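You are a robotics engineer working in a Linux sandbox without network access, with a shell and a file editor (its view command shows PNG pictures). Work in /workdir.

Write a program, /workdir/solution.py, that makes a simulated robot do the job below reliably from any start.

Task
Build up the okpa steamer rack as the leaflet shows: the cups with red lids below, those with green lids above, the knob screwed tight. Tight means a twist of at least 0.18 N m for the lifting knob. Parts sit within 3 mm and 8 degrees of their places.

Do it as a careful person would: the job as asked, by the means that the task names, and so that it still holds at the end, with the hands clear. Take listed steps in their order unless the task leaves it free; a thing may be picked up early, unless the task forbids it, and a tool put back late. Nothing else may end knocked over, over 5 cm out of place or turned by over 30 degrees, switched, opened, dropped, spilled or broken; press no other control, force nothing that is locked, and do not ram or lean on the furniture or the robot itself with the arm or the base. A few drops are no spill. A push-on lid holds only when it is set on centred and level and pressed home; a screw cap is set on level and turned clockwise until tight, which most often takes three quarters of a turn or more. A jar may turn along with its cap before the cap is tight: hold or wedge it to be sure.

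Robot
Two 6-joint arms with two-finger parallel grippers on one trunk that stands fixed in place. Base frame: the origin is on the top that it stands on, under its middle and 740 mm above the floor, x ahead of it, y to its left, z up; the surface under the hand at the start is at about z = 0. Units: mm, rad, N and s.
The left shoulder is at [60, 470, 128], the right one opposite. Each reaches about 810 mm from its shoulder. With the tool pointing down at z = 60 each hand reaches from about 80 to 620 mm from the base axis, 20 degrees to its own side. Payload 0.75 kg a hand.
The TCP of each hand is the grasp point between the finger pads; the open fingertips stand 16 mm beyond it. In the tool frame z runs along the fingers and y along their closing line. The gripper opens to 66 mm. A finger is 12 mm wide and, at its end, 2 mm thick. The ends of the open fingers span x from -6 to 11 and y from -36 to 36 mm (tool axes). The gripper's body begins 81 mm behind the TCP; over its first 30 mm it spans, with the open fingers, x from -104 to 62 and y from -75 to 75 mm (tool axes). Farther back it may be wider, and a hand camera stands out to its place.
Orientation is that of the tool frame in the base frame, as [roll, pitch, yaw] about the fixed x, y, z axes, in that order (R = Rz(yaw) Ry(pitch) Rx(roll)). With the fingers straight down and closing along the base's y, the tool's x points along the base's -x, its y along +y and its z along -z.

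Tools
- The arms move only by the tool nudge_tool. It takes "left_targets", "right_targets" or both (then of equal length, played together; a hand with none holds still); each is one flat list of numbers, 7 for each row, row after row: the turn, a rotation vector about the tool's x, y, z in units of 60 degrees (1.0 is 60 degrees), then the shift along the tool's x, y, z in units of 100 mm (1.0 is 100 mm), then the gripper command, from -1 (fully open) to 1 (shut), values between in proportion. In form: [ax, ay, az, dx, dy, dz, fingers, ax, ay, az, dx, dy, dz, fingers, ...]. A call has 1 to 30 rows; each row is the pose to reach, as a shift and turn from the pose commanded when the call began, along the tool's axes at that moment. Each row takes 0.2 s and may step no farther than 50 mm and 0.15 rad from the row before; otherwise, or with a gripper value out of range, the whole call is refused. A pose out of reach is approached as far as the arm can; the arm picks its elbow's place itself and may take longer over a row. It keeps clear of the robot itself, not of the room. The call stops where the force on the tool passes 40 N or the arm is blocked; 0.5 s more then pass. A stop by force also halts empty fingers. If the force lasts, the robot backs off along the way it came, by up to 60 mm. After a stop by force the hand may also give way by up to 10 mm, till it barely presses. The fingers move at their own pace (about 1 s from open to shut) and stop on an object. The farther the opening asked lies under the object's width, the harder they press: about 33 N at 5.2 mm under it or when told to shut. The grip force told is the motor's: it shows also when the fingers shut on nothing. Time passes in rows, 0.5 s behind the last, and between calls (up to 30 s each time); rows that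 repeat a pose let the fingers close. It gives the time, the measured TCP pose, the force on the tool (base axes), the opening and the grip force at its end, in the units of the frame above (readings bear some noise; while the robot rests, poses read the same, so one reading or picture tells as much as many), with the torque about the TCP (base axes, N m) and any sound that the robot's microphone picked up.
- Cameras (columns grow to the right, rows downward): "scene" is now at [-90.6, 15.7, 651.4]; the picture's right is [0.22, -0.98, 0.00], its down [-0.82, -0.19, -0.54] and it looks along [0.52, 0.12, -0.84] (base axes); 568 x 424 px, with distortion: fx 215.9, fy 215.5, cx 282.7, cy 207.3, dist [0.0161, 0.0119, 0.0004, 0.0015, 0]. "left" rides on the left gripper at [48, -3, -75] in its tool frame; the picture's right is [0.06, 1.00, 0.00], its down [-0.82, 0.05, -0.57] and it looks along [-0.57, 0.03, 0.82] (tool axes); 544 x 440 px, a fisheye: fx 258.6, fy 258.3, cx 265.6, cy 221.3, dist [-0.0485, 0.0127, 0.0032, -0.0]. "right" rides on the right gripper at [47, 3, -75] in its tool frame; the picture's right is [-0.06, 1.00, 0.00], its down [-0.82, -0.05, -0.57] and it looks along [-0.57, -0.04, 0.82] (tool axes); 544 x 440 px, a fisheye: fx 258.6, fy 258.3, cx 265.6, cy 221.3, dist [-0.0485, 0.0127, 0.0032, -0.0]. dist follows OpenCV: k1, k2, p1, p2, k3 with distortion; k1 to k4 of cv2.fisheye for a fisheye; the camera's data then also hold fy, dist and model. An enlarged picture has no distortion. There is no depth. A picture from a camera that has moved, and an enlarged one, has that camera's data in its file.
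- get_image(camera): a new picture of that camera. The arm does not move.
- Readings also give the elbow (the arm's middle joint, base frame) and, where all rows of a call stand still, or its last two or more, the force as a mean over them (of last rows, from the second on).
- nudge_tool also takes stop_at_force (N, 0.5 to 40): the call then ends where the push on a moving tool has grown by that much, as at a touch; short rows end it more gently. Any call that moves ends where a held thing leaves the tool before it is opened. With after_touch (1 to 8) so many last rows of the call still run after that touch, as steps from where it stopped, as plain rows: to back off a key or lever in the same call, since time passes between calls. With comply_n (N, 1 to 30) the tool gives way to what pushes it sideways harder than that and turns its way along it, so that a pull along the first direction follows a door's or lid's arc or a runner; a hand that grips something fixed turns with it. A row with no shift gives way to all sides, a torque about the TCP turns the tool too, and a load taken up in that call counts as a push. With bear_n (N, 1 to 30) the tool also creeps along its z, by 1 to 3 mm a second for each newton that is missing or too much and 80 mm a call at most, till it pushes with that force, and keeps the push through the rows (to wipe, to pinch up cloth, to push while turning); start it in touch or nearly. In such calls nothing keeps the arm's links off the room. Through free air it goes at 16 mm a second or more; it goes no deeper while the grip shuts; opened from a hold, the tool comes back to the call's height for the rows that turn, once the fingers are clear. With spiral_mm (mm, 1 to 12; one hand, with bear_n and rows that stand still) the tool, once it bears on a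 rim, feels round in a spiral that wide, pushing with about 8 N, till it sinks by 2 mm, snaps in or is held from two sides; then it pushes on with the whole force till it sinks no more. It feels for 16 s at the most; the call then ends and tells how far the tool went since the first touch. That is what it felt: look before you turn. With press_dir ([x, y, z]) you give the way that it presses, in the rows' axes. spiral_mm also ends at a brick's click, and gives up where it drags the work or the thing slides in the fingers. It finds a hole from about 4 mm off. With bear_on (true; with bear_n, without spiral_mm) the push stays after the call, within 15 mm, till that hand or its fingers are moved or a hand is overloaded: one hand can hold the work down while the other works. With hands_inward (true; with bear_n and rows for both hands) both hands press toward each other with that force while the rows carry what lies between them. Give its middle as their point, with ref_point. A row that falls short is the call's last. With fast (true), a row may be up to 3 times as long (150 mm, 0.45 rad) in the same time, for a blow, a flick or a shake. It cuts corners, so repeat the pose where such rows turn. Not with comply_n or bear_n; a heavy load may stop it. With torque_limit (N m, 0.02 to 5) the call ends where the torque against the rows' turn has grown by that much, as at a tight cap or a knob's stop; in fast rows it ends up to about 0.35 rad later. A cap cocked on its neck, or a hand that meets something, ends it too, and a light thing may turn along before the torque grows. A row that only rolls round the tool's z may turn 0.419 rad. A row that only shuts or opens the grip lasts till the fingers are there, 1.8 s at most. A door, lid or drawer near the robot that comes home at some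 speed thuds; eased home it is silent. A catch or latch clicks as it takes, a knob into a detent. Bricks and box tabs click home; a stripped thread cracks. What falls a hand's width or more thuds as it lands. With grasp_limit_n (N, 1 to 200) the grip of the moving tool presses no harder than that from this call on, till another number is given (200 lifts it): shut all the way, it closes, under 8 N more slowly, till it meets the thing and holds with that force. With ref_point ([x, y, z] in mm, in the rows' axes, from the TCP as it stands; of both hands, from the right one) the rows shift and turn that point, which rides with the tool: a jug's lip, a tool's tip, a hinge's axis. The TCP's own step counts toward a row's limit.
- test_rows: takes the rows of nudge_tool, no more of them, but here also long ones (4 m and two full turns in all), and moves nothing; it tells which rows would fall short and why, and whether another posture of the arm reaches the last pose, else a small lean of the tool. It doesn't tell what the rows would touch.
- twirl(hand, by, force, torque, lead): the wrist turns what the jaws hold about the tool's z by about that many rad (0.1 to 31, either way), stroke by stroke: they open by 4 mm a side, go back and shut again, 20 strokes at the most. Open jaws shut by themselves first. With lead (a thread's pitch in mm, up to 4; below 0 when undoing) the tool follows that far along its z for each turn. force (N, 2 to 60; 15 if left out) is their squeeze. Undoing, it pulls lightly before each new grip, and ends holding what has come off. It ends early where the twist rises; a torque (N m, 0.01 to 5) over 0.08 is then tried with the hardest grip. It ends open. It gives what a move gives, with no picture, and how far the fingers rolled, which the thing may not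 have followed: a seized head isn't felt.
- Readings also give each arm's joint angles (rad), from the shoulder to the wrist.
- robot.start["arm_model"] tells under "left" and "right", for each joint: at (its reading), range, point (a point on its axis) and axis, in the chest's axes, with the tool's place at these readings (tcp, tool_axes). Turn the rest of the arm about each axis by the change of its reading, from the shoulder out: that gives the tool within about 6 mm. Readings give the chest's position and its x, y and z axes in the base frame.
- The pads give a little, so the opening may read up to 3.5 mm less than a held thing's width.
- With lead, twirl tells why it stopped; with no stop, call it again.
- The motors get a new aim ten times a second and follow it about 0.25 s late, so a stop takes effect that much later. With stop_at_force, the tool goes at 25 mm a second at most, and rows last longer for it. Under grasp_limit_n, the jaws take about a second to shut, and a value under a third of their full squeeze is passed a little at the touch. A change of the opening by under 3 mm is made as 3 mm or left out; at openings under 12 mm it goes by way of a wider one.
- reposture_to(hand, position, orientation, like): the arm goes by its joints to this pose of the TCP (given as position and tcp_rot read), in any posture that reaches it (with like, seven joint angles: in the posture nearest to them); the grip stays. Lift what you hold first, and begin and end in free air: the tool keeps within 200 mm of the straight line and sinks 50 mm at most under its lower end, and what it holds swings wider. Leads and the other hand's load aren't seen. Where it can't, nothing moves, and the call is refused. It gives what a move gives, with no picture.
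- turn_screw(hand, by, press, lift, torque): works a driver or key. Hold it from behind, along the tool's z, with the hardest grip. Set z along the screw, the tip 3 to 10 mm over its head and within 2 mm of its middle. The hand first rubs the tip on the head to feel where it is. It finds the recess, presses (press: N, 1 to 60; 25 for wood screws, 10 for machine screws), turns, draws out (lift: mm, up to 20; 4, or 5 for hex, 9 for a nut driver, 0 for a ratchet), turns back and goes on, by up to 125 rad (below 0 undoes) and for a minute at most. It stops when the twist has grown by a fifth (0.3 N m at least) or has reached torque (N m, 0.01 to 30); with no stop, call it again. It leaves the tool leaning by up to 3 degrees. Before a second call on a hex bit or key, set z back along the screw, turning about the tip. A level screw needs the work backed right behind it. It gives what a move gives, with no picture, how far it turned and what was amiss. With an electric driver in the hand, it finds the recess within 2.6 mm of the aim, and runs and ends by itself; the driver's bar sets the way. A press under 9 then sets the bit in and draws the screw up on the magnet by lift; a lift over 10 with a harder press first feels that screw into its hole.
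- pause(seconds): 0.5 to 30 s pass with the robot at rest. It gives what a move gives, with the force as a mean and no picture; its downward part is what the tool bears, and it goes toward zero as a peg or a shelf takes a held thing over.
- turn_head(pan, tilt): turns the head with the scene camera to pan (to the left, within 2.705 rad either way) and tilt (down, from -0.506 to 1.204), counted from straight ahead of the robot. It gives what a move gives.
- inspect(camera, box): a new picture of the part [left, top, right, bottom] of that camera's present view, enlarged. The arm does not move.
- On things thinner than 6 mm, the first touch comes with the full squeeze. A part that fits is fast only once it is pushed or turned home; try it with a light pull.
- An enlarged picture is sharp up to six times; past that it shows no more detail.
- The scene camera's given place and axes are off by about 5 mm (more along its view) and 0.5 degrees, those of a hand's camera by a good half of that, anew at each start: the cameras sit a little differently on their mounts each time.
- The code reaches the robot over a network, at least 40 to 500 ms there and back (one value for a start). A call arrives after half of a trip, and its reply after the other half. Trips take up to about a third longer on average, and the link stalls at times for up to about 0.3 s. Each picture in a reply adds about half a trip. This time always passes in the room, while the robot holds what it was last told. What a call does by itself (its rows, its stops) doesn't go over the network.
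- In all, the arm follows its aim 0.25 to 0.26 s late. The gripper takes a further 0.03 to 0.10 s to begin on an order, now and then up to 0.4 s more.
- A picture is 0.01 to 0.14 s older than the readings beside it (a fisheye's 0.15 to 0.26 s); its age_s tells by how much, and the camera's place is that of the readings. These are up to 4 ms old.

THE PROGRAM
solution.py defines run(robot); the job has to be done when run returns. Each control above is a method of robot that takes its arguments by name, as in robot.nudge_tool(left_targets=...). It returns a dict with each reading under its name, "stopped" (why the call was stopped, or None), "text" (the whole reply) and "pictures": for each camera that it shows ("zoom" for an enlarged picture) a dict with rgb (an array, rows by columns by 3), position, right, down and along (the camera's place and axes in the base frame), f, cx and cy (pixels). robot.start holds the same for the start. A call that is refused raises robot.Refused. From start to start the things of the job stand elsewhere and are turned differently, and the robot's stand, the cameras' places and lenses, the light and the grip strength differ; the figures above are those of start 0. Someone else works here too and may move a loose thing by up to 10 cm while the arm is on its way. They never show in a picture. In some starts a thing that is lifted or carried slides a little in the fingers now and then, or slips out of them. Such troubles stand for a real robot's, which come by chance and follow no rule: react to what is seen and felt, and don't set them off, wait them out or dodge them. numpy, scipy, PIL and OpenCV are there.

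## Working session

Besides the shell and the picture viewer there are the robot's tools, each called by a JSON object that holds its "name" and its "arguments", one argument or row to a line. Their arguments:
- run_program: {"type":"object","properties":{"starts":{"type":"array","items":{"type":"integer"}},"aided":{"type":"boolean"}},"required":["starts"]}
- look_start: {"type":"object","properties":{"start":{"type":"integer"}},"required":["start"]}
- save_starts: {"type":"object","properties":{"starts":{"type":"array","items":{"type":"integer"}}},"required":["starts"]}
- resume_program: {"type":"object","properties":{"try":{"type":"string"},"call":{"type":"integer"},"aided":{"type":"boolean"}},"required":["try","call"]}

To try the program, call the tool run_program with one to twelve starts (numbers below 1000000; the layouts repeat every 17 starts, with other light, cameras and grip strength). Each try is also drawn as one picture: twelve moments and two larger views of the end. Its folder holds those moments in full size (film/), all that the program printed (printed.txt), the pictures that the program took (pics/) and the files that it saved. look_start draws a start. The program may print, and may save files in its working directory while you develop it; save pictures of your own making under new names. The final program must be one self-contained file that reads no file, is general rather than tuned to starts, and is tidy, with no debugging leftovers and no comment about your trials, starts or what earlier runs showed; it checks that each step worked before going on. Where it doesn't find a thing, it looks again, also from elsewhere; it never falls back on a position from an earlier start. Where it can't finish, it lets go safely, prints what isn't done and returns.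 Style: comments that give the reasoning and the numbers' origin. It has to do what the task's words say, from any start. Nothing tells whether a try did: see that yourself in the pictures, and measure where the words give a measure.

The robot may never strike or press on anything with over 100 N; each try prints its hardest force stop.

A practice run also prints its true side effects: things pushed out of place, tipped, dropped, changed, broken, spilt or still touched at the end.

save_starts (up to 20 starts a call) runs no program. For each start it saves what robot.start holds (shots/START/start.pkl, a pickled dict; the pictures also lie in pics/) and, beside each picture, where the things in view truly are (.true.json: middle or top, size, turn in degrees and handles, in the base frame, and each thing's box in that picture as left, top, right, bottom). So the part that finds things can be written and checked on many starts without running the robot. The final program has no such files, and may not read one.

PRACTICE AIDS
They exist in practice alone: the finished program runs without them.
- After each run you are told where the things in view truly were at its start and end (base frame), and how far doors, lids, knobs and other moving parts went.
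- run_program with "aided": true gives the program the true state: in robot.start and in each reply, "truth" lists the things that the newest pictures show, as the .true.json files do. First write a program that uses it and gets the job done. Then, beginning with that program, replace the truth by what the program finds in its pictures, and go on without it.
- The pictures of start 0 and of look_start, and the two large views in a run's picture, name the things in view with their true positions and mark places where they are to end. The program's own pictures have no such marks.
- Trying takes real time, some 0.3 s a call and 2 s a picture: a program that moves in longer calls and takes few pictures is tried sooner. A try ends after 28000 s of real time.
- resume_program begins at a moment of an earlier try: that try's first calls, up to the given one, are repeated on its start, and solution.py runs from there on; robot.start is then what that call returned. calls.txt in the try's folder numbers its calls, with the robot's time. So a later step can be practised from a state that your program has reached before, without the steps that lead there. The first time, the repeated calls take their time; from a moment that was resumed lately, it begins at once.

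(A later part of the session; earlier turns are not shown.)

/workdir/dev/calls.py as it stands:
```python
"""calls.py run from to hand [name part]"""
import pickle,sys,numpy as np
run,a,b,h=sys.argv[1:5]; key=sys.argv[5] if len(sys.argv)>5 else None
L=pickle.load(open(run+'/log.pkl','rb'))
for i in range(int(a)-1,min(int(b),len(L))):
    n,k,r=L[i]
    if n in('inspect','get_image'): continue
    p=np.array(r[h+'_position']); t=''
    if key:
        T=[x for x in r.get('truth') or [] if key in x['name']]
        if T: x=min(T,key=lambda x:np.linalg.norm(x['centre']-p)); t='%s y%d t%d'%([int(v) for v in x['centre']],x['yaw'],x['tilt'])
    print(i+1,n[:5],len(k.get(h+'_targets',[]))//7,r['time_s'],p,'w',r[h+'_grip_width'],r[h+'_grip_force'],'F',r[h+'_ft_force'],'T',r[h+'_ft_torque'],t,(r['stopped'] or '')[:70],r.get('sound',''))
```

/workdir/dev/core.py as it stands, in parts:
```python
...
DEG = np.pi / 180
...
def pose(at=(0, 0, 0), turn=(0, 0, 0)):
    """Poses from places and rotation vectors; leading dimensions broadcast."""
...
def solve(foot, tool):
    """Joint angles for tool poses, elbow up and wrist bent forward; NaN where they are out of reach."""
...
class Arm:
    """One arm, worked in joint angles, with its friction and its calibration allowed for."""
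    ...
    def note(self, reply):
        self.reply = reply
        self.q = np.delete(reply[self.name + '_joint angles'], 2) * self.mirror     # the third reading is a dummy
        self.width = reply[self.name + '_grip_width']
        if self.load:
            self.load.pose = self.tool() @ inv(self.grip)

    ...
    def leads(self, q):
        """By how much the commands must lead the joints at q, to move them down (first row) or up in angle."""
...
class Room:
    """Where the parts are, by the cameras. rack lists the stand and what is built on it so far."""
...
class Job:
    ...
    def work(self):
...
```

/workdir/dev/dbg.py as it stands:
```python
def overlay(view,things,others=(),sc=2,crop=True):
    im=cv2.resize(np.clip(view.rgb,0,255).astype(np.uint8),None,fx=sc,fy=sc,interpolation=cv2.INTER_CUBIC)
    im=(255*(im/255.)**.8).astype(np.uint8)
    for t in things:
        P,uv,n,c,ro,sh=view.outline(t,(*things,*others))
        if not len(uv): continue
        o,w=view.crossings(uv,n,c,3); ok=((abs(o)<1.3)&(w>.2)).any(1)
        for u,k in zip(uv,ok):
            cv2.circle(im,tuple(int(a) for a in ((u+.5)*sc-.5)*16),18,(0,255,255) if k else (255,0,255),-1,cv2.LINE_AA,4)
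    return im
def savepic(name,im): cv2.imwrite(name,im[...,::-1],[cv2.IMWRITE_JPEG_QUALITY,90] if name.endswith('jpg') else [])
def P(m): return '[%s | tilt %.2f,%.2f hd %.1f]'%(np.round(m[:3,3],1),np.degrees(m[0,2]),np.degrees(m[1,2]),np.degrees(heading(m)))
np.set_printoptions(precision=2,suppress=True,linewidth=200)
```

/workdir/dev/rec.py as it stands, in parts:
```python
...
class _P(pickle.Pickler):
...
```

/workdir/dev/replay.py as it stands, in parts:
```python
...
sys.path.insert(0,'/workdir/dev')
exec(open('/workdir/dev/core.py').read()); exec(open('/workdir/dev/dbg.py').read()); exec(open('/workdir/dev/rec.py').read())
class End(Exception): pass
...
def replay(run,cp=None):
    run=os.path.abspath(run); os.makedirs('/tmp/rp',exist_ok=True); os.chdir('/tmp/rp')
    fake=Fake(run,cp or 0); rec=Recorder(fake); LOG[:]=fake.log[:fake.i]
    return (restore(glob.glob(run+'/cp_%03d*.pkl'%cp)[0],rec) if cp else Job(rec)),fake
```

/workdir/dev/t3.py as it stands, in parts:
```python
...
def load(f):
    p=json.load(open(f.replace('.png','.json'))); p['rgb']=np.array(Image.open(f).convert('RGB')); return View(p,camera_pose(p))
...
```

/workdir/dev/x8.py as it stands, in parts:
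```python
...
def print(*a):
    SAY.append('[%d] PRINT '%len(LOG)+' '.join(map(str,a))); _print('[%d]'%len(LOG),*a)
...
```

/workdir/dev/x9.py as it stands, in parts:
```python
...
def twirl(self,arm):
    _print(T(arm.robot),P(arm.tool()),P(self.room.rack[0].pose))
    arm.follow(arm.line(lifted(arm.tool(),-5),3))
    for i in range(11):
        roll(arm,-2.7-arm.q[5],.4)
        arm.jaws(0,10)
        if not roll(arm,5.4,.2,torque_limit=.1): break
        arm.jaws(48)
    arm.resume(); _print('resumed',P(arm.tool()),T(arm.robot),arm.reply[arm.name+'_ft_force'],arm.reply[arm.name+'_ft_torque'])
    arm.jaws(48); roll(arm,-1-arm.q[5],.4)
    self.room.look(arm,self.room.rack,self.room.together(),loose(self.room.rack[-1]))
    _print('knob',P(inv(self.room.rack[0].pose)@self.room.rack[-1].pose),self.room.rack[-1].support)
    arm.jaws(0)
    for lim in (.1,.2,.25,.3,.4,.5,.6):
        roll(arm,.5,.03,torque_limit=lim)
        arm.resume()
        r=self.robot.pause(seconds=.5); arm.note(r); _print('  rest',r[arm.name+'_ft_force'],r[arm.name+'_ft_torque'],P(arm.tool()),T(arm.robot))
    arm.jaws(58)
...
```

```bash
cd /workdir; cat runs/016_start37/printed.txt | sed -e 's/stopped in row/STOP/; s/(left hand): the torque grew by the amount asked; the commanded pose is now the measured one//; s/steamer s/s/g; s/lifting k/k/g; s/torque_limit/tl/; s/\.0,/,/g' | cut -c1-260
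```

```text
[('s', [322, 142, 80.0], 24, 0), ('k', [322, 142, 165.0], -152, 0)] [[326.4 152.  170.9] | tilt -0.67,0.54 hd 130.0] [[329.  151.4  -1. ] | tilt -0.36,-0.17 hd 27.2]
roll -2.78 {} went -2.77 t 815.5 [[326.8 151.9 162.5] | tilt -0.77,0.75 hd -71.4] w 57.9 F [0.3, -1.9, 1.2] T [-0.09, 0.01, 0.0] None  [('s', [322, 142, 80.0], 24, 0), ('k', [322, 142, 165.0], -152, 0)]
roll 5.40 {'tl': 0.1} went 5.39 t 827.3 [[322.4 153.7 161.5] | tilt -1.63,1.53 hd -19.7] w 33.9 F [-5.1, 3.8, 5.9] T [0.19, -0.05, 0.04] None  [('s', [320, 144, 80.0], 24, 0), ('k', [320, 144, 164.0], -92, 0)]
roll -5.40 {} went -5.38 t 831.7 [[326.  153.  161.4] | tilt -0.99,1.02 hd -71.6] w 47.7 F [1, -0.7, 1.4] T [0.03, 0.1, -0.02] None  [('s', [320, 144, 80.0], 24, 0), ('k', [320, 144, 164.0], -93, 0)]
roll 5.40 {'tl': 0.1} went 5.40 t 839.7 [[325.9 152.7 159.7] | tilt -1.18,1.16 hd -20.0] w 35.2 F [-5.6, 3.4, -0.5] T [-0.09, -0.14, 0.06] None  [('s', [320, 144, 80.0], 24, 0), ('k', [320, 144, 163.0], -41, 0)]
roll -5.40 {} went -5.38 t 844.1 [[326.2 153.3 159.7] | tilt -1.18,1.24 hd -71.6] w 48.3 F [1.4, -2.3, 2.7] T [0.17, 0.11, -0.05] None  [('s', [320, 144, 80.0], 24, 0), ('k', [320, 144, 163.0], -41, 0)]
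roll 5.40 {'tl': 0.1} went 5.39 t 852.2 [[325.5 152.2 159.4] | tilt -1.10,1.15 hd -20.1] w 33.9 F [-2.2, 0.3, 0.0] T [0.03, -0.18, 0.03] None  [('s', [320, 144, 80.0], 24, 0), ('k', [320, 144, 162.0], 15, 0)]
roll -5.40 {} went -5.38 t 856.6 [[325.9 153.  159.7] | tilt -1.18,1.24 hd -71.9] w 47.7 F [-0.2, -1.7, 1.9] T [0.21, 0.16, -0.01] None  [('s', [320, 144, 80.0], 24, 0), ('k', [320, 144, 162.0], 15, 0)]
roll 5.40 {'tl': 0.1} went 5.39 t 864.8 [[325.3 152.5 158.6] | tilt -1.25,1.33 hd -20.0] w 35.2 F [-2.7, 2.9, -0.6] T [-0.03, -0.17, 0.0] None  [('s', [320, 144, 80.0], 24, 0), ('k', [320, 144, 162.0], 66, 0)]
roll -5.41 {} went -5.39 t 869.2 [[326.4 153.1 158.9] | tilt -1.21,1.28 hd -71.3] w 48.3 F [-3.3, 3.1, -0.7] T [-0.08, -0.12, -0.01] None  [('s', [320, 144, 80.0], 24, 0), ('k', [320, 144, 162.0], 66, 0)]
roll 5.40 {'tl': 0.1} went 5.39 t 877.5 [[324.8 153.  158.9] | tilt -1.40,1.50 hd -19.6] w 33.9 F [-3.7, 2.4, -0.3] T [0.07, -0.13, 0.06] None  [('s', [319, 144, 80.0], 23, 0), ('k', [319, 144, 161.0], 123, 0)]
roll -5.40 {} went -5.39 t 882.0 [[326.4 153.1 158.9] | tilt -1.21,1.28 hd -71.3] w 48.0 F [0.2, 0.8, 0.1] T [-0.02, -0.04, 0.01] None  [('s', [319, 144, 80.0], 23, 0), ('k', [319, 144, 161.0], 123, 0)]
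roll 5.40 {'tl': 0.1} went 5.38 t 892.2 [[326.1 152.8 158.9] | tilt -1.21,1.28 hd -19.5] w 35.5 F [1.1, -2.6, 2.5] T [0.3, 0.08, 0.02] None  [('s', [319, 144, 80.0], 23, 0), ('k', [319, 144, 160.0], 175, 0)]
roll -5.40 {} went -5.39 t 896.7 [[326.5 152.6 158.9] | tilt -1.18,1.15 hd -71.2] w 48.3 F [0.3, 0.2, -0.5] T [0, -0.06, -0.01] None  [('s', [319, 144, 80.0], 23, 0), ('k', [319, 144, 160.0], 175, 0)]
roll 5.40 {'tl': 0.1} went 5.39 t 907.2 [[326.1 152.5 158.2] | tilt -1.26,1.24 hd -19.9] w 33.9 F [1.2, -2, -0.3] T [0.11, -0.11, 0.04] None  [('s', [319, 144, 80.0], 23, 0), ('k', [319, 144, 159.0], -129, 0)]
roll -5.41 {} went -5.41 t 911.8 [[326.4 152.8 158.2] | tilt -1.26,1.24 hd -70.5] w 47.7 F [1.1, -0.9, 0.7] T [-0.01, 0.06, -0.02] None  [('s', [319, 144, 80.0], 23, 0), ('k', [319, 144, 159.0], -129, 0)]
roll 5.40 {'tl': 0.1} went 0.54 t 915.2 [[325.2 152.3 158.5] | tilt -1.33,1.33 hd -101.7] w 35.5 F [-0.6, 0.8, 0.0] T [-0.04, -0.06, -0.15] STOP 4   [('s', [319, 144, 80.0], 23, 0), ('k', [319, 144, 159.0], -162, 0)]
resumed [[325.8 152.8 158.5] | tilt -1.33,1.33 hd -101.5] [('s', [319, 144, 80.0], 23, 0), ('k', [319, 144, 159.0], -162, 0)] [1.5, -2.4, 1.0] [0.11, -0.1, -0.02]
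roll 1.16 {} went 1.16 t 918.2 [[325.5 152.6 158.2] | tilt -1.42,1.26 hd -167.6] w 48.3 F [-1, 1.1, -1.4] T [-0.01, -0.08, 0.0] None  [('s', [319, 144, 80.0], 23, 0), ('k', [319, 144, 159.0], -162, 0)]
knob [[  0.3  -0.2 144.9] | tilt -0.04,0.13 hd 45.0] 0.95398694
roll 0.50 {'tl': 0.1} went 0.02 t 922.9 [[325.8 152.8 158.9] | tilt -1.29,1.29 hd -169.3] w 33.9 F [-2.4, 2, -0.3] T [-0.18, -0.16, -0.15] STOP 3   [('s', [319, 144, 80.0], 23, 0), ('k', [319, 144, 159.0], -164, 0)]
  rest [-0.7, -1.6, 0.6] [0.21, -0.02, 0.06] [[325.5 152.6 158.9] | tilt -1.38,1.21 hd -169.2] [('s', [319, 144, 80.0], 23, 0), ('k', [319, 144, 159.0], -164, 0)]
roll 0.50 {'tl': 0.2} went 0.11 t 927.7 [[325.8 152.8 158.9] | tilt -1.29,1.29 hd -175.7] w 33.9 F [-2.4, 2.3, 0.3] T [0.04, -0.11, -0.04] STOP 6   [('s', [319, 144, 80.0], 23, 0), ('k', [319, 144, 159.0], -171, 0)]
  rest [-0.3, -0.8, 0.1] [0.33, -0.07, 0.03] [[325.5 152.6 158.9] | tilt -1.38,1.21 hd -175.7] [('s', [319, 144, 80.0], 23, 0), ('k', [319, 144, 159.0], -171, 0)]
roll 0.50 {'tl': 0.25} went 0.06 t 931.0 [[325.5 152.6 158.9] | tilt -1.38,1.21 hd -179.0] w 33.9 F [-1.7, 1.6, -0.1] T [-0.12, -0.1, -0.15] STOP 4   [('s', [319, 144, 80.0], 23, 0), ('k', [319, 144, 159.0], -174, 0)]
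  rest [2.3, -2.4, 1.2] [0.4, 0.03, 0.05] [[325.5 152.6 158.9] | tilt -1.38,1.21 hd -178.9] [('s', [319, 144, 80.0], 23, 0), ('k', [319, 144, 159.0], -174, 0)]
roll 0.50 {'tl': 0.3} went 0.06 t 934.2 [[325.5 152.6 158.9] | tilt -1.38,1.21 hd 177.8] w 33.6 F [-0.6, 1.3, 0.5] T [0, -0.05, -0.18] STOP 4   [('s', [319, 144, 80.0], 23, 0), ('k', [319, 144, 159.0], -178, 0)]
  rest [0.9, -1.1, 0.4] [0.34, -0.11, 0.06] [[325.5 152.6 158.9] | tilt -1.38,1.21 hd 177.8] [('s', [319, 144, 80.0], 23, 0), ('k', [319, 144, 159.0], -178, 0)]
roll 0.50 {'tl': 0.4} went 0.08 t 938.3 [[325.8 152.8 158.9] | tilt -1.29,1.29 hd 172.9] w 33.6 F [-2.2, 2.4, -0.5] T [0.1, -0.17, -0.02] STOP 5   [('s', [319, 144, 80.0], 23, 0), ('k', [319, 144, 159.0], 178, 0)]
  rest [1, -1.8, -0.2] [0.3, -0.12, 0.1] [[325.5 152.6 158.9] | tilt -1.38,1.21 hd 172.9] [('s', [319, 144, 80.0], 23, 0), ('k', [319, 144, 159.0], 178, 0)]
roll 0.50 {'tl': 0.5} went 0.08 t 942.5 [[325.5 152.6 158.9] | tilt -1.38,1.21 hd 168.2] w 33.6 F [-1.8, 1.5, -0.6] T [0, -0.13, 0.02] STOP 5   [('s', [319, 144, 80.0], 23, 0), ('k', [319, 144, 159.0], 173, 0)]
  rest [0.3, -1.5, 0.6] [0.35, -0.14, 0.05] [[325.5 152.6 158.9] | tilt -1.38,1.21 hd 168.2] [('s', [319, 144, 80.0], 23, 0), ('k', [319, 144, 159.0], 173, 0)]
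roll 0.50 {'tl': 0.6} went 0.48 t 949.1 [[325.1 154.9 158.7] | tilt -1.75,1.65 hd 141.0] w 33.3 F [-2, 2.4, 2.7] T [-0.1, -0.09, 0.37] None  [('s', [323, 142, 80.0], 20, 0), ('k', [323, 142, 159.0], 166, 0)]
  rest [-0.4, -1.7, -0.6] [0.3, -0.14, 0.01] [[325.1 154.9 158.7] | tilt -1.75,1.65 hd 140.9] [('s', [323, 142, 80.0], 20, 0), ('k', [323, 142, 159.0], 166, 0)]
[86] The rack is built and its knob is tight.
[86] real 2089 cpu 13
```

```bash
cd /workdir && ls shots | head -50 | tr '\n' ' '; cat dev/lay.py | head -30; python3 - <<'E'
import json,glob,numpy as np
rng=np.random.default_rng(0); al=[]
for s in range(17):
    f=glob.glob('/workdir/shots/%d/pics/*scene*.true.json'%s) or glob.glob('/workdir/shots/*%d/**/*scene*.true.json'%s,recursive=True)
    T=json.load(open(f[0])); T=T if isinstance(T,list) else T.get('things',T)
    st=[x for x in T if 'stand' in x['name']][0]; c=np.array(st['centre'][:2])
    d=lambda c:np.minimum(np.hypot(c[...,0]-60,c[...,1]-470),np.hypot(c[...,0]-60,c[...,1]+470))
    a=rng.random(2000)*6.283; r=50+50*rng.random(2000); m=d(c+np.c_[np.cos(a),np.sin(a)]*r[:,None]); al.append(m)
    print(s,c,round(float(d(c))),[(x['centre'][:2],x.get('size')) for x in T if 'board' in x['name']])
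al=np.concatenate(al); print([(k,(al>k).mean().round(3)) for k in (540,550,558,570,580,600)])
E
```

```text
0 1 10 11 12 13 14 15 16 2 3 4 5 6 7 8 9 import json,glob
def layout(s):
    seen={}
    for c in('scene','left','right'):
        d=json.load(open(f'shots/{s}/pics/000_{c}.true.json'))
        k=[k for k in d if isinstance(d[k],list)][0] if 'things' not in d else 'things'
        for t in d[k]: seen[(t['name'],tuple(t['centre']))]=t
    return list(seen.values())
if __name__=='__main__':
    for s in range(17):
        L=layout(s); o=[]
        for n,a in (('stand','S'),('tier','T'),('red','r'),('green','g'),('sleeve','v'),('knob','k'),('left cup board','B')):
            for t in L:
                if n in t['name']:
                    o.append('%s(%d,%d%s%s)'%(a,t['centre'][0],t['centre'][1],',y%d'%t['yaw'] if a in 'ST' or t['tilt']>10 else '',',t%d'%t['tilt'] if t['tilt'] else ''))
        print(s,' '.join(o))
0 [339. 150.] 425 [([360.0, -200.0], [280.0, 320.0, 9.0]), ([360.0, 400.0], [280.0, 320.0, 9.0])]
1 [336.  68.] 488 [([354.0, -251.0], [280.0, 320.0, 9.0]), ([360.0, 350.0], [280.0, 320.0, 9.0])]
2 [293.  74.] 459 [([350.0, -247.0], [280.0, 320.0, 9.0]), ([351.0, 341.0], [280.0, 320.0, 9.0])]
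3 [311. 136.] 418 [([360.0, -150.0], [280.0, 320.0, 9.0]), ([360.0, 450.0], [280.0, 320.0, 9.0])]
4 [330.  50.] 499 [([360.0, -250.0], [280.0, 320.0, 9.0]), ([360.0, 350.0], [280.0, 320.0, 9.0])]
5 [323.  22.] 519 [([360.0, -250.0], [280.0, 320.0, 9.0]), ([360.0, 350.0], [280.0, 320.0, 9.0])]
6 [268.  22.] 494 [([360.0, -250.0], [280.0, 320.0, 9.0]), ([350.0, 346.0], [280.0, 320.0, 9.0])]
7 [346. -25.] 529 [([360.0, -350.0], [280.0, 320.0, 9.0]), ([360.0, 250.0], [280.0, 320.0, 9.0])]
8 [333. 128.] 438 [([360.0, -200.0], [280.0, 320.0, 9.0]), ([336.0, 405.0], [280.0, 320.0, 9.0])]
9 [269.  69.] 452 [([353.0, -245.0], [280.0, 320.0, 9.0]), ([363.0, 352.0], [280.0, 320.0, 9.0])]
10 [274. -39.] 481 [([347.0, -340.0], [280.0, 320.0, 9.0]), ([365.0, 256.0], [280.0, 320.0, 9.0])]
11 [290. 144.] 399 [([360.0, -150.0], [280.0, 320.0, 9.0]), ([360.0, 450.0], [280.0, 320.0, 9.0])]
12 [271.  96.] 429 [([354.0, -281.0], [280.0, 320.0, 9.0]), ([360.0, 365.0], [280.0, 320.0, 9.0])]
13 [328. 171.] 402 [([360.0, -150.0], [280.0, 320.0, 9.0]), ([360.0, 450.0], [280.0, 320.0, 9.0])]
14 [278. -52.] 471 [([360.0, 250.0], [280.0, 320.0, 9.0]), ([358.0, -343.0], [280.0, 320.0, 9.0])]
15 [307.  40.] 496 [([361.0, -235.0], [280.0, 320.0, 9.0]), ([360.0, 350.0], [280.0, 320.0, 9.0])]
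16 [325.   7.] 533 [([366.0, 344.0], [280.0, 320.0, 9.0]), ([363.0, -251.0], [280.0, 320.0, 9.0])]
[(540, np.float64(0.075)), (550, np.float64(0.048)), (558, np.float64(0.032)), (570, np.float64(0.014)), (580, np.float64(0.005)), (600, np.float64(0.0))]
```

```bash
cd /workdir && grep -h "left the tool" runs/015_start34/say.txt runs/015_start37/say.txt runs/014*/say.txt | grep STOP | cut -c1-90; python3 - <<'E'
import pickle,numpy as np
for s in (34,37):
    L=pickle.load(open('/workdir/runs/015_start%d/log.pkl'%s,'rb'))
    for i,(n,k,r) in enumerate(L):
        if r.get('stopped') and 'left the tool' in r['stopped']:
            h='left' if 'left_targets' in k else 'right'
            for j in (i-2,i-1,i,i+1):
                n2,k2,r2=L[j]; p=np.array(r2[h+'_position'])
                T=[x for x in r2.get('truth') or [] if 'cup' in x['name'] and 'board' not in x['name']]
                x=min(T,key=lambda x:np.linalg.norm(x['centre']-p)) if T else None
                print(s,j+1,n2,len(k2.get(h+'_targets',[]))//7,r2['time_s'],p,r2[h+'_grip_width'],r2[h+'_grip_force'],r2[h+'_ft_force'],x and (x['centre'],x['tilt']),r2.get('sound'),(r2['stopped'] or '')[:18])
            print()
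E
```

```text
[173] STOP nudge_tool stopped in row 6 (left hand): the held thing left the tool; the comm
[407] STOP nudge_tool stopped in row 5 (left hand): the held thing left the tool; the comm
[460] STOP nudge_tool stopped in row 8 (left hand): the held thing left the tool; the comm
[272] STOP nudge_tool stopped in row 7 (left hand): the held thing left the tool; the comm
34 171 nudge_tool 5 259.8 [230.4 522.7  63. ] 65.9 0.0 [-0.6, -0.4, 3.6] ([233.0, 519.0, 35.0], 0) None 
34 172 nudge_tool 1 261.3 [230.3 522.3  62.5] 55.6 11.9 [0.3, -0.4, 4.7] ([233.0, 519.0, 35.0], 0) None 
34 173 nudge_tool 8 263.6 [231.  522.6 137.1] 32.4 0.0 [0.0, -0.6, 0.8] ([231.0, 520.0, 35.0], 0) None stopped in row 6 (
34 174 pause 0 265.3 [230.9 522.6 137.1] 0.0 26.1 [0.4, -0.2, -0.4] ([231.0, 520.0, 35.0], 0) None 

34 405 nudge_tool 5 590.0 [207.  435.   64.4] 65.9 0.0 [0.2, -0.9, 3.0] ([204.0, 430.0, 35.0], 0) None 
34 406 nudge_tool 1 591.5 [207.  435.1  64.1] 55.4 11.4 [0.6, 0.7, 9.2] ([204.0, 431.0, 35.0], 0) None 
34 407 nudge_tool 8 593.7 [206.8 435.7 130.1] 32.1 0.1 [1.6, -1.1, 2.0] ([195.0, 426.0, 35.0], 10) None stopped in row 5 (
34 408 pause 0 595.4 [206.8 435.5 130. ] 0.0 0.0 [0.3, 1.4, -0.6] ([195.0, 426.0, 35.0], 10) None 

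34 458 nudge_tool 3 665.0 [195.9 429.4  63.9] 65.6 0.0 [0.5, -1.0, 2.8] ([195.0, 426.0, 35.0], 10) None 
34 459 nudge_tool 1 666.5 [195.7 429.5  63.7] 54.8 12.6 [0.4, -1.2, 3.2] ([195.0, 426.0, 35.0], 10) None 
34 460 nudge_tool 8 669.3 [195.7 431.6 151. ] 34.8 0.1 [0.5, 1.1, -0.6] ([193.0, 431.0, 35.0], 1) None stopped in row 8 (
34 461 pause 0 671.0 [195.8 431.7 151. ] 0.0 5.1 [1.1, -0.7, -0.4] ([193.0, 431.0, 35.0], 1) None 

37 270 nudge_tool 3 381.5 [ 92.5 320.8  53.4] 65.6 0.1 [0.3, 0.2, 2.4] ([101.0, 317.0, 26.0], 0) None 
37 271 nudge_tool 1 383.2 [ 92.5 320.8  53. ] 55.4 11.3 [0.6, -1.4, 8.2] ([101.0, 317.0, 26.0], 0) None 
37 272 nudge_tool 8 385.6 [ 91.8 321.  138.2] 30.7 0.0 [0.2, -0.9, 0.2] ([107.0, 317.0, 26.0], 0) None stopped in row 7 (
37 273 pause 0 387.2 [ 91.8 321.1 138.2] 0.0 15.8 [0.2, 0.2, -0.1] ([107.0, 317.0, 26.0], 0) None 
```

```bash
cd /workdir && awk -F'[][]' '$2>=327 && $2<=391' runs/015_start37/say.txt | cut -c1-200; echo; awk -F'[][]' '$2>=524 && $2<=587' runs/015_start37/say.txt | cut -c1-200; python3 dev/calls.py runs/015_start37 355 388 left stand | cut -c1-150
```

```text
[327] look l drift [ 0.5 -0.4 -0.9] [ 0.2 -0.  -0.5] | stand 0.95 by [0.1 0.  0.1] [0.1 0.  0.2]
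[327] ACCEPT? red cup 1.00 [[-0.1  1.1 -1. ] | tilt -0.27,-1.38 hd 30.0]
[327] TAKE sleeve left cost 8.2 at [[430.9 269.2  12. ] | tilt -0.95,57.28 hd 91.0] lean 55 t 440 real 844 cpu 120
[331] look l drift [-4.4  0.8 -1.6] [0.1 0.3 0.1] | sleeve 0.85 by [ 0.3 -0.  -0.5] [-0.9  0.  -0.8]
[334] look l drift [-0.4  1.1 -1. ] [ 0.1  0.  -0. ] | sleeve 0.86 by [-1.3 -0.7  1.7] [ 0.1 -0.   0.3]
[339] look l drift [-1.8 -0.4 -1.7] [-0.   0.  -0.1] | load 0.89 by [-0.7  1.6 -0.8] [-0.  -0.5 -0.1]
[339] width 24.3
[343] look l drift [-1.5 -0.7  1. ] [-0.1  0.  -0.6] | stand 0.96 by [ 0.  -0.2  1. ] [ 0.1 -0.1 -0.3] | load 0.95 by [ 0.5 -1.  -3.3] [ 1.1  1.7 -0.6]
[345] dip 7 -> 8.0 [[  0.2   2.4 164.7] | tilt 0.82,2.96 hd -15.0] [0.9, 1.2, 2.0]
[347] look l drift [-0.5 -1.4  0.6] [-0.1  0.2 -0.4] | stand 0.95 by [ 0.8 -0.4 -0. ] [ 0.2 -0.1  0.1] | load 0.85 by [ 0.5 -1.5 -1.5] [-0.5 -3.   1.5]
[354] look l drift [-1.1 -1.7  0.2] [ 0.  -0.2 -0.5] | stand 0.96 by [-0.3  0.1  0.2] [ 0.2 -0.  -0. ] | load 0.92 by [ 1.5 -1.2 -2.9] [-1.4 -4.   2.8]
[361] look l drift [-1.3 -1.5  0.3] [ 0.  -0.2 -0.6] | stand 0.96 by [1.6 0.1 0.7] [ 0.1 -0.   0. ] | load 0.89 by [ 0.8 -0.7 -3.5] [-1.5  1.3  2.6]
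[372] dip 8 -> 6.8 [[  0.2   0.7 142.2] | tilt -0.71,-0.89 hd -13.1] [1.5, 0.6, 1.8]
[378] dip 8 -> 4.7 [[ -0.2  -0.3 136.1] | tilt -0.83,-1.65 hd -13.5] [-5.4, 3.3, 3.5]
[384] dip 8 -> 4.1 [[ -0.5  -0.  129.4] | tilt -0.84,-2.35 hd -13.6] [-7.5, 4.5, 7.9]
[391] look l drift [-1.5 -0.7  0.5] [-0.3  0.1 -0.6] | stand 0.96 by [8.5 2.6 0.4] [-0.  -0.1 -0.5]
[391] ACCEPT? sleeve 0.91 [[-1.4  0.   2.2] | tilt 0.55,-0.21 hd -15.1]
[391] TAKE tier right cost 5.5 at [[ 452.5 -269.9    8.6] | tilt -0.07,-0.05 hd 84.7] lean 45 t 410 real 1021 cpu 128

[524] look r drift [-0.5 -1.8 -1. ] [ 0.  -0.5 -0.5] | stand 0.90 by [-0.3  0.  -0.3] [ 0.1 -0.3  1. ]
[524] ACCEPT? green cup 0.94 [[-0.4 -0.7  0.6] | tilt 0.76,-0.46 hd -90.0]
[524] TAKE knob right cost 5.9 at [[402.  -50.5   6.7] | tilt 0.84,0.24 hd 16.0] lean 45 t 704 real 1325 cpu 174
[528] look r drift [ 0.1 -0.7 -1.2] [-0.1 -0.   0. ] | knob 0.99 by [-3.1  0.7  3.3] [ 0.1  0.  -0.1]
[531] look r drift [-0.1 -0.3 -0.2] [-0.1  0.   0. ] | knob 0.95 by [0.2 1.3 0.9] [ 0.1 -0.  -0.2]
[536] look r drift [0. 0. 0.] [-0.  0.  0.] | load 1.00 by [ 1.1 -0.1 -1.3] [0.  0.  0.1]
[536] width 33.6
[540] look r drift [-0.  -1.6 -1.9] [-0.  -0.4 -0.6] | stand 0.97 by [ 0.4 -0.  -0.6] [ 0.1 -0.3 -0.3] | load 0.95 by [ 2.6 -0.8  0.2] [ 0.6 -0.2  0.2]
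[542] dip 7 -> 12.1 [[ -0.3   2.4 160. ] | tilt -0.07,-0.46 hd 45.2] [-0.3, 0.7, 6.2]
[544] look r drift [ 0.9 -1.5 -2.1] [ 0.  -0.4 -0.6] | stand 0.96 by [ 0.   0.1 -0.7] [ 0.1 -0.3 -0. ] | load 0.78 by [-0.  -0.6  0.4] [ 0.6 -0.3  0.2]
[548] look r drift [ 0.4 -1.3 -2.1] [ 0.  -0.5 -0.7] | stand 0.95 by [-0.   0.1 -0.7] [ 0.2 -0.3 -0. ] | load 0.87 by [-0.   0.6  0. ] [ 0.7 -0.3  0.2]
[553] look r drift [ 0.4 -1.5 -1.8] [ 0.1 -0.4 -0.6] | stand 0.98 by [ 0.1  0.1 -0.7] [ 0.2 -0.3 -0. ] | load 0.89 by [-0.  -0.1 -0.2] [ 0.6 -0.3  0.2]
[558] dip 8 -> -0.3 [[  0.7   0.6 160. ] | tilt -0.28,0.11 hd 44.1] [-4.1, -6.3, 7.3]
[560] look r drift [-0.  -1.1 -2.1] [ 0.  -0.4 -0.6] | stand 0.96 by [ 0.  -0.  -0.7] [ 0.2 -0.3  0. ] | load 0.89 by [0.1 0.8 0.5] [ 0.6 -0.2  0.2]
[566] dip 8 -> 0.1 [[  0.2  -0.9 160.1] | tilt -0.17,0.75 hd 43.9] [-1.1, 2.3, 11.0]
[568] look r drift [-0.3 -1.1 -2.8] [-0.1 -0.3 -0.5] | stand 0.95 by [ 0.1  0.1 -0.8] [ 0.2 -0.3  0. ] | load 0.86 by [0.7 0.4 0.3] [ 0.6 -0.1  0.2]
[574] dip 8 -> 0.1 [[  1.6   0.3 158.3] | tilt -0.17,1.51 hd 45.2] [0.5, 3.7, 12.4]
[576] look r drift [ 0.8 -1.6 -1.5] [ 0.2 -0.4 -0.7] | stand 0.98 by [-0.  -0.1 -0.8] [ 0.2 -0.3 -0. ] | load 0.87 by [-0.9 -1.3 -1. ] [ 0.6 -0.4  0.3]
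[582] dip 8 -> 1.1 [[ -1.1   0.9 151.5] | tilt 1.60,0.96 hd 43.7] [-3.2, -13.1, 8.5]
[587] look r drift [ 1.  -1.4 -2.7] [-0.  -0.2 -0.4] | stand 0.99 by [ 0.2  3.1 -0.6] [ 0.1 -0.4 -0.5]
[587] ACCEPT? knob 1.00 [[-1.6 -2.1  0.7] | tilt -0.00,-0.01 hd 45.1]
355 nudge 3 474.1 [308.2 153.9 173.8] w 24.3 33.2 F [-0.5, -2.7, 0.7] T [-0.09, -0.01, -0.19] [311, 136, 80] y25 t0  
356 nudge 3 475.3 [307.8 155.2 173.5] w 24.3 32.8 F [-5.5, 3.5, -1.4] T [-0.21, 0.03, -0.25] [311, 136, 80] y25 t0  
357 nudge 3 476.5 [307.9 155.1 173.1] w 24.3 33.1 F [-10.0, 2.3, 0.9] T [0.08, 0.03, 0.07] [311, 136, 80] y25 t0  
358 nudge 3 477.7 [309.8 155.2 172.7] w 24.3 33.3 F [-8.8, -0.9, 2.0] T [0.1, 0.15, 0.09] [313, 136, 80] y25 t0  
359 nudge 3 478.9 [309.8 155.5 170.4] w 24.3 33.0 F [-5.5, -6.0, 3.1] T [0.04, -0.05, 0.05] [313, 136, 80] y25 t0  
362 nudge 3 481.5 [309.7 155.9 170.5] w 24.3 33.3 F [-4.6, -1.3, -0.4] T [-0.25, 0.24, -0.18] [313, 136, 80] y25 t0  
363 nudge 3 482.6 [312.4 156.  172.4] w 24.3 33.2 F [-6.7, -1.5, -1.2] T [-0.08, 0.25, -0.02] [315, 136, 80] y25 t0  
364 nudge 3 483.9 [317.7 158.7 174.4] w 24.3 33.5 F [-4.4, -4.7, 2.5] T [-0.18, 0.25, -0.08] [321, 138, 80] y25 t0  
365 nudge 3 485.1 [316.8 159.6 169.5] w 24.3 32.6 F [-2.8, -0.6, 0.2] T [0.13, -0.09, 0.15] [321, 138, 80] y25 t0  
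366 nudge 3 486.2 [315.5 158.2 166.3] w 24.3 33.5 F [-0.6, 1.7, 0.6] T [0.16, -0.09, 0.1] [321, 138, 80] y25 t0  
367 nudge 3 487.5 [314.6 156.7 164.4] w 24.3 33.2 F [-2.0, 1.4, -0.3] T [0.14, -0.11, 0.15] [321, 138, 80] y25 t0  
368 nudge 3 488.6 [315.7 156.  164.1] w 24.3 32.6 F [-0.5, 0.2, -0.4] T [0.12, 0.08, 0.2] [321, 138, 80] y25 t0  
369 nudge 3 489.8 [315.5 155.5 163.6] w 24.3 32.9 F [-0.5, -0.9, 1.0] T [0.15, -0.06, 0.14] [321, 138, 80] y25 t0  
370 nudge 3 491.0 [315.  155.  161.5] w 24.3 33.0 F [0.7, -3.1, 1.3] T [0.16, -0.1, 0.14] [321, 138, 80] y25 t0  
371 nudge 3 492.2 [314.9 156.  161.6] w 24.3 33.3 F [-0.4, 1.8, -0.9] T [-0.18, 0.05, -0.15] [321, 138, 80] y25 t0  
372 nudge 5 493.9 [314.9 155.7 154.8] w 24.3 32.9 F [1.5, 0.6, 1.8] T [-0.08, 0.08, -0.01] [321, 138, 80] y25 t0  
373 nudge 3 495.1 [314.8 155.5 154.4] w 24.3 32.7 F [-1.5, 2.3, 1.9] T [0.16, 0.04, 0.18] [321, 138, 80] y25 t0  
374 nudge 3 496.3 [314.8 155.2 154.2] w 24.3 33.3 F [-3.1, 1.3, 1.4] T [0.17, 0.02, 0.18] [321, 138, 80] y25 t0  
375 nudge 3 497.5 [314.8 155.2 154. ] w 24.3 33.0 F [-3.9, 1.7, 2.8] T [0.23, 0.07, 0.17] [321, 138, 80] y25 t0  
376 nudge 3 498.7 [314.8 155.2 153.7] w 24.3 32.9 F [-3.5, 2.1, 3.4] T [0.23, 0.09, 0.16] [321, 138, 80] y25 t0  
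377 nudge 3 499.9 [314.8 155.2 153.6] w 24.3 33.3 F [-4.5, 1.4, 3.4] T [0.22, 0.05, 0.16] [321, 138, 80] y25 t0  
378 nudge 5 501.5 [314.9 154.8 148.8] w 24.3 32.7 F [-5.4, 3.3, 3.5] T [0.24, 0.06, 0.15] [321, 138, 80] y25 t0  
379 nudge 3 502.7 [314.9 154.8 148.4] w 24.3 32.9 F [-5.4, 3.4, 4.2] T [0.18, 0.1, 0.19] [321, 138, 80] y25 t0  
380 nudge 3 503.9 [315.  155.1 147.7] w 24.3 32.5 F [-6.4, 6.7, 2.9] T [0.08, 0.11, -0.06] [321, 138, 80] y25 t0  
381 nudge 3 505.1 [315.  155.1 147.6] w 24.3 33.7 F [-5.4, 6.1, 3.3] T [0.06, 0.07, -0.03] [321, 138, 80] y25 t0  
382 nudge 3 506.3 [315.  155.  147.4] w 24.3 33.1 F [-6.6, 6.7, 3.9] T [0.16, 0.05, 0.05] [321, 138, 80] y25 t0  
383 nudge 3 507.4 [315.  155.1 146.4] w 24.3 33.0 F [-2.6, -1.5, 3.2] T [0.16, 0.05, 0.15] [321, 138, 80] y25 t0  
384 nudge 5 509.0 [314.8 154.7 142.9] w 24.3 32.5 F [-7.5, 4.5, 7.9] T [0.01, 0.12, -0.03] [321, 138, 80] y25 t0  
385 nudge 12 512.0 [315.5 156.5  94.2] w 25.0 33.2 F [-9.0, -0.8, 15.9] T [0.66, 0.1, 0.18] [321, 138, 80] y25 t0  
386 nudge 4 513.4 [315.7 156.5  94. ] w 25.0 32.8 F [-7.6, -0.1, 17.2] T [0.73, -0.04, 0.21] [321, 138, 80] y25 t0  
387 nudge 4 514.8 [315.7 156.6  94. ] w 25.0 33.4 F [-6.4, 3.2, 14.5] T [0.48, -0.08, -0.06] [321, 138, 80] y25 t0  
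388 nudge 1 516.0 [314.9 158.8  85.5] w 45.8 0.2 F [-0.2, -1.9, 2.6] T [0.13, -0.03, 0.1] [321, 138, 80] y25 t0  
```

```bash
cd /workdir && cat dev/mont.py 2>/dev/null || cat mont.py; python3 mont.py /tmp/m.jpg 2 0.75 runs/015_start37/look_339.jpg runs/015_start37/look_343.jpg runs/015_start37/look_347.jpg runs/015_start37/look_354.jpg
```

```text
import sys
from PIL import Image, ImageDraw
def mont(files,out,cols=3,scale=1.0):
    ims=[Image.open(f).convert('RGB') for f in files]
    if scale!=1: ims=[i.resize((int(i.width*scale),int(i.height*scale)),Image.LANCZOS) for i in ims]
    w=max(i.width for i in ims);h=max(i.height for i in ims)
    rows=(len(ims)+cols-1)//cols
    m=Image.new('RGB',(w*cols,h*rows))
    for k,i in enumerate(ims):
        ImageDraw.Draw(i).text((3,3),files[k].split('/')[-1],fill=(255,255,0))
        m.paste(i,(w*(k%cols),h*(k//cols)))
    m.save(out)
if __name__=='__main__':
    mont(sys.argv[4:],sys.argv[1],int(sys.argv[2]),float(sys.argv[3]))
```

View /tmp/m.jpg

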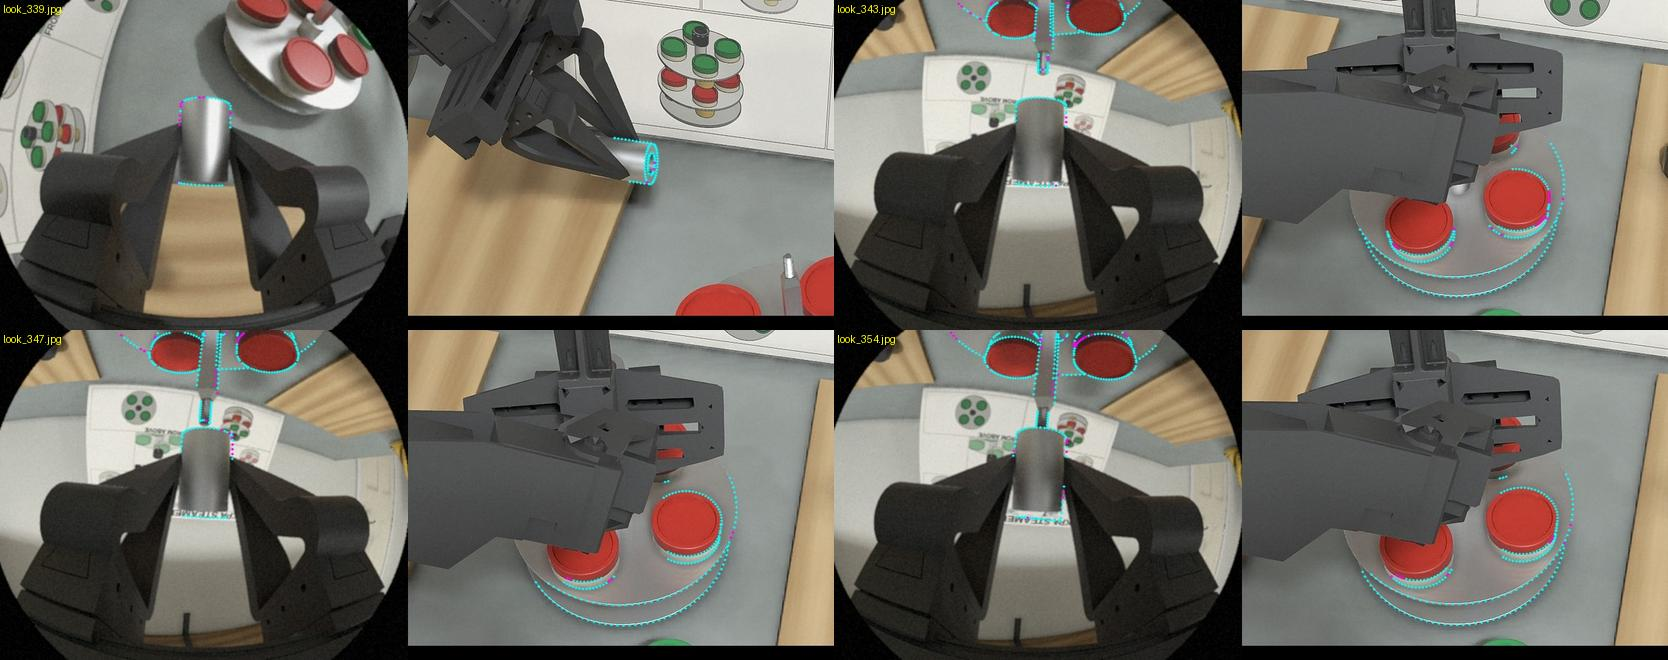

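```bash
cd /workdir && cp dev/core.py dev/core_old.py && cat > dev/t21.py <<'E'
"""dump look cases from old replays: /tmp/cases/<start>.pkl"""
import sys
src=open('/workdir/dev/replay.py').read().replace('dev/core.py','dev/core_old.py'); exec(src)
VERBOSE=0
def say(*a): pass
def savepic(*a): pass
def overlay(v,*a,**k): return np.zeros((2,2,3))
os.makedirs('/tmp/cases',exist_ok=True)
for s in sys.argv[1:]:
    job,fake=replay('/workdir/runs/015_start'+s)
    cases=[]; old=_look
    def look(self,arm,subject=(),*a):
        i=fake.i; f=io.BytesIO(); _P(f).dump((self.things,self.rack,self.level,[{k:v for k,v in vars(x).items() if k not in('robot','reply')} for x in self.arms]))
        part=arm.load or (subject[-1] if subject[-1] not in self.rack else None)
        caller=sys._getframe(1).f_code.co_name
        d=old(self,arm,subject,*a)
        cases.append(dict(i=i,state=f.getvalue(),arm=self.arms.index(arm),part=self.things.index(part) if part else None,rack=len(subject)>0 and subject[0] is self.rack[0],caller=caller,held=bool(arm.load),
            old=(part.pose,part.support,self.rack[0].pose,d) if part else None))
        return d
    Room.look=look
    try: job.work()
    except End as e: print(s,e)
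    pickle.dump(cases,open('/tmp/cases/%s.pkl'%s,'wb')); print(s,len(cases),fake.i,flush=True)
E
(python3 dev/t21.py 34 35 36 > /tmp/a.txt 2>&1 &) ; python3 dev/t21.py 37 38 39 2>&1 | grep -v Looking; sleep 20; cat /tmp/a.txt | grep -v Looking; ls -la /tmp/cases
```

```text
Still running in the background as job /tmp/bash_jobs.1000/6d75815bb793 (pid 4525).
```

```bash
cd /workdir && cat > dev/t22.py <<'E'
"""residual leads per joint"""
import sys,pickle
exec(open('/workdir/dev/core.py').read()); np.set_printoptions(precision=2,suppress=True,linewidth=200)
class R: pass
for run in sys.argv[1:]:
    L=pickle.load(open(run+'/log.pkl','rb')); r=R(); r.start=pickle.load(open(run+'/start.pkl','rb'))
    for name in('left','right'):
        arm=Arm(r,name); cmd=None; res={}
        for n,k,rep in L:
            q0=arm.q; arm.note(rep)
            if n=='reposture_to' and k['hand']==name:
                cmd=pose(k['position'],Rotation.from_euler('xyz',k['orientation']).as_rotvec())
            if n=='twirl' or rep.get('stopped'): cmd=None
            if n=='nudge_tool' and name+'_targets' in k and cmd is not None:
                rows=np.reshape(k[name+'_targets'],(-1,7)); ps=cmd@pose(rows[:,3:6]*100,rows[:,:3]*60*DEG); c=solve(arm.foot,np.concatenate([cmd[None],ps])); cmd=ps[-1]
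                if len(rows)<3 or abs(c[-1]-c[-2]).max()>1e-6: continue
                ld=arm.leads(arm.q)
                for j in range(5):
                    d=np.diff(c[:,j]); d=d[abs(d)>1e-4]
                    if len(d) and abs(arm.q[j]-q0[j])>.25*DEG and (np.sign(d)==np.sign(d[-1])).all() and abs(rep[name+'_ft_force'][2])<6:
                        up=int(d[-1]>0); res.setdefault((j,up),[]).append((c[-1,j]-arm.q[j]-ld[up,j])/DEG)
        print(run[-2:],name[0],' | '.join('%5.2f±%.2f %5.2f±%.2f'%tuple(x for up in(0,1) for x in (np.median(res[j,up]),np.std(res[j,up]))) for j in range(5)))
E
python3 dev/t22.py runs/015_start3*
```

```text
Traceback (most recent call last):
  File "/workdir/dev/t22.py", line 10, in <module>
    q0=arm.q; arm.note(rep)
              ~~~~~~~~^^^^^
  File "<string>", line 653, in note
KeyError: 'left_joint angles'
```

```bash
cd /workdir && sed -i "s/            q0=arm.q; arm.note(rep)/            if name+'_joint angles' not in rep: continue\n            q0=arm.q; arm.note(rep)/" dev/t22.py && python3 dev/t22.py runs/015_start3*; ls /tmp/cases
```

```text
34 l  0.03±0.12 -0.05±0.17 |  0.02±0.17  0.09±0.19 |  0.11±0.22 -0.06±0.20 |  0.03±0.18 -0.14±0.24 | -0.04±0.22 -0.03±0.16
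34 r  0.04±0.32 -0.03±0.11 |  0.03±0.19  0.02±0.22 | -0.03±0.24  0.06±0.19 |  0.10±0.19  0.08±0.14 | -0.14±0.17  0.05±0.14
35 l -0.05±0.13 -0.05±0.17 |  0.02±0.17  0.08±0.14 | -0.02±0.33 -0.16±0.24 | -0.01±0.16 -0.11±0.14 | -0.04±0.24  0.02±0.26
35 r  0.11±0.16 -0.05±0.18 | -0.21±0.23  0.08±0.20 |  0.12±0.28 -0.03±0.22 |  0.17±0.16 -0.06±0.18 | -0.01±0.26  0.10±0.18
36 l  0.05±0.21 -0.10±0.16 | -0.04±0.23  0.09±0.17 |  0.10±0.37  0.00±0.26 |  0.07±0.27 -0.07±0.12 | -0.11±0.27 -0.08±0.27
36 r -0.03±0.24 -0.04±0.20 | -0.23±0.27  0.08±0.21 | -0.03±0.32 -0.08±0.32 | -0.04±0.24 -0.00±0.23 |  0.10±0.21  0.20±0.29
37 l -0.01±0.16  0.01±0.33 | -0.05±0.19  0.08±0.17 | -0.09±0.23 -0.01±0.21 |  0.10±0.17  0.01±0.28 | -0.18±0.18  0.14±0.18
37 r -0.06±0.32  0.04±0.10 | -0.00±0.14 -0.01±0.17 |  0.18±0.10 -0.04±0.17 |  0.20±0.14 -0.03±0.12 |  0.09±0.16 -0.04±0.20
38 l -0.01±0.11  0.01±0.13 | -0.09±0.18  0.06±0.16 |  0.03±0.22 -0.05±0.15 |  0.02±0.20 -0.00±0.18 | -0.07±0.20  0.07±0.18
38 r  0.00±0.12 -0.08±0.11 | -0.14±0.17 -0.04±0.16 |  0.26±0.20  0.09±0.19 | -0.01±0.17  0.06±0.22 | -0.12±0.19  0.01±0.21
39 l -0.01±0.16 -0.06±0.13 |  0.02±0.18  0.09±0.17 |  0.10±0.29 -0.14±0.27 |  0.06±0.21 -0.03±0.23 | -0.06±0.23  0.05±0.22
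39 r  0.05±0.18 -0.01±0.10 |  0.15±0.17 -0.10±0.17 |  0.06±0.28 -0.02±0.21 | -0.01±0.22 -0.08±0.22 | -0.07±0.20  0.02±0.17
34.pkl
35.pkl
36.pkl
37.pkl
38.pkl
```

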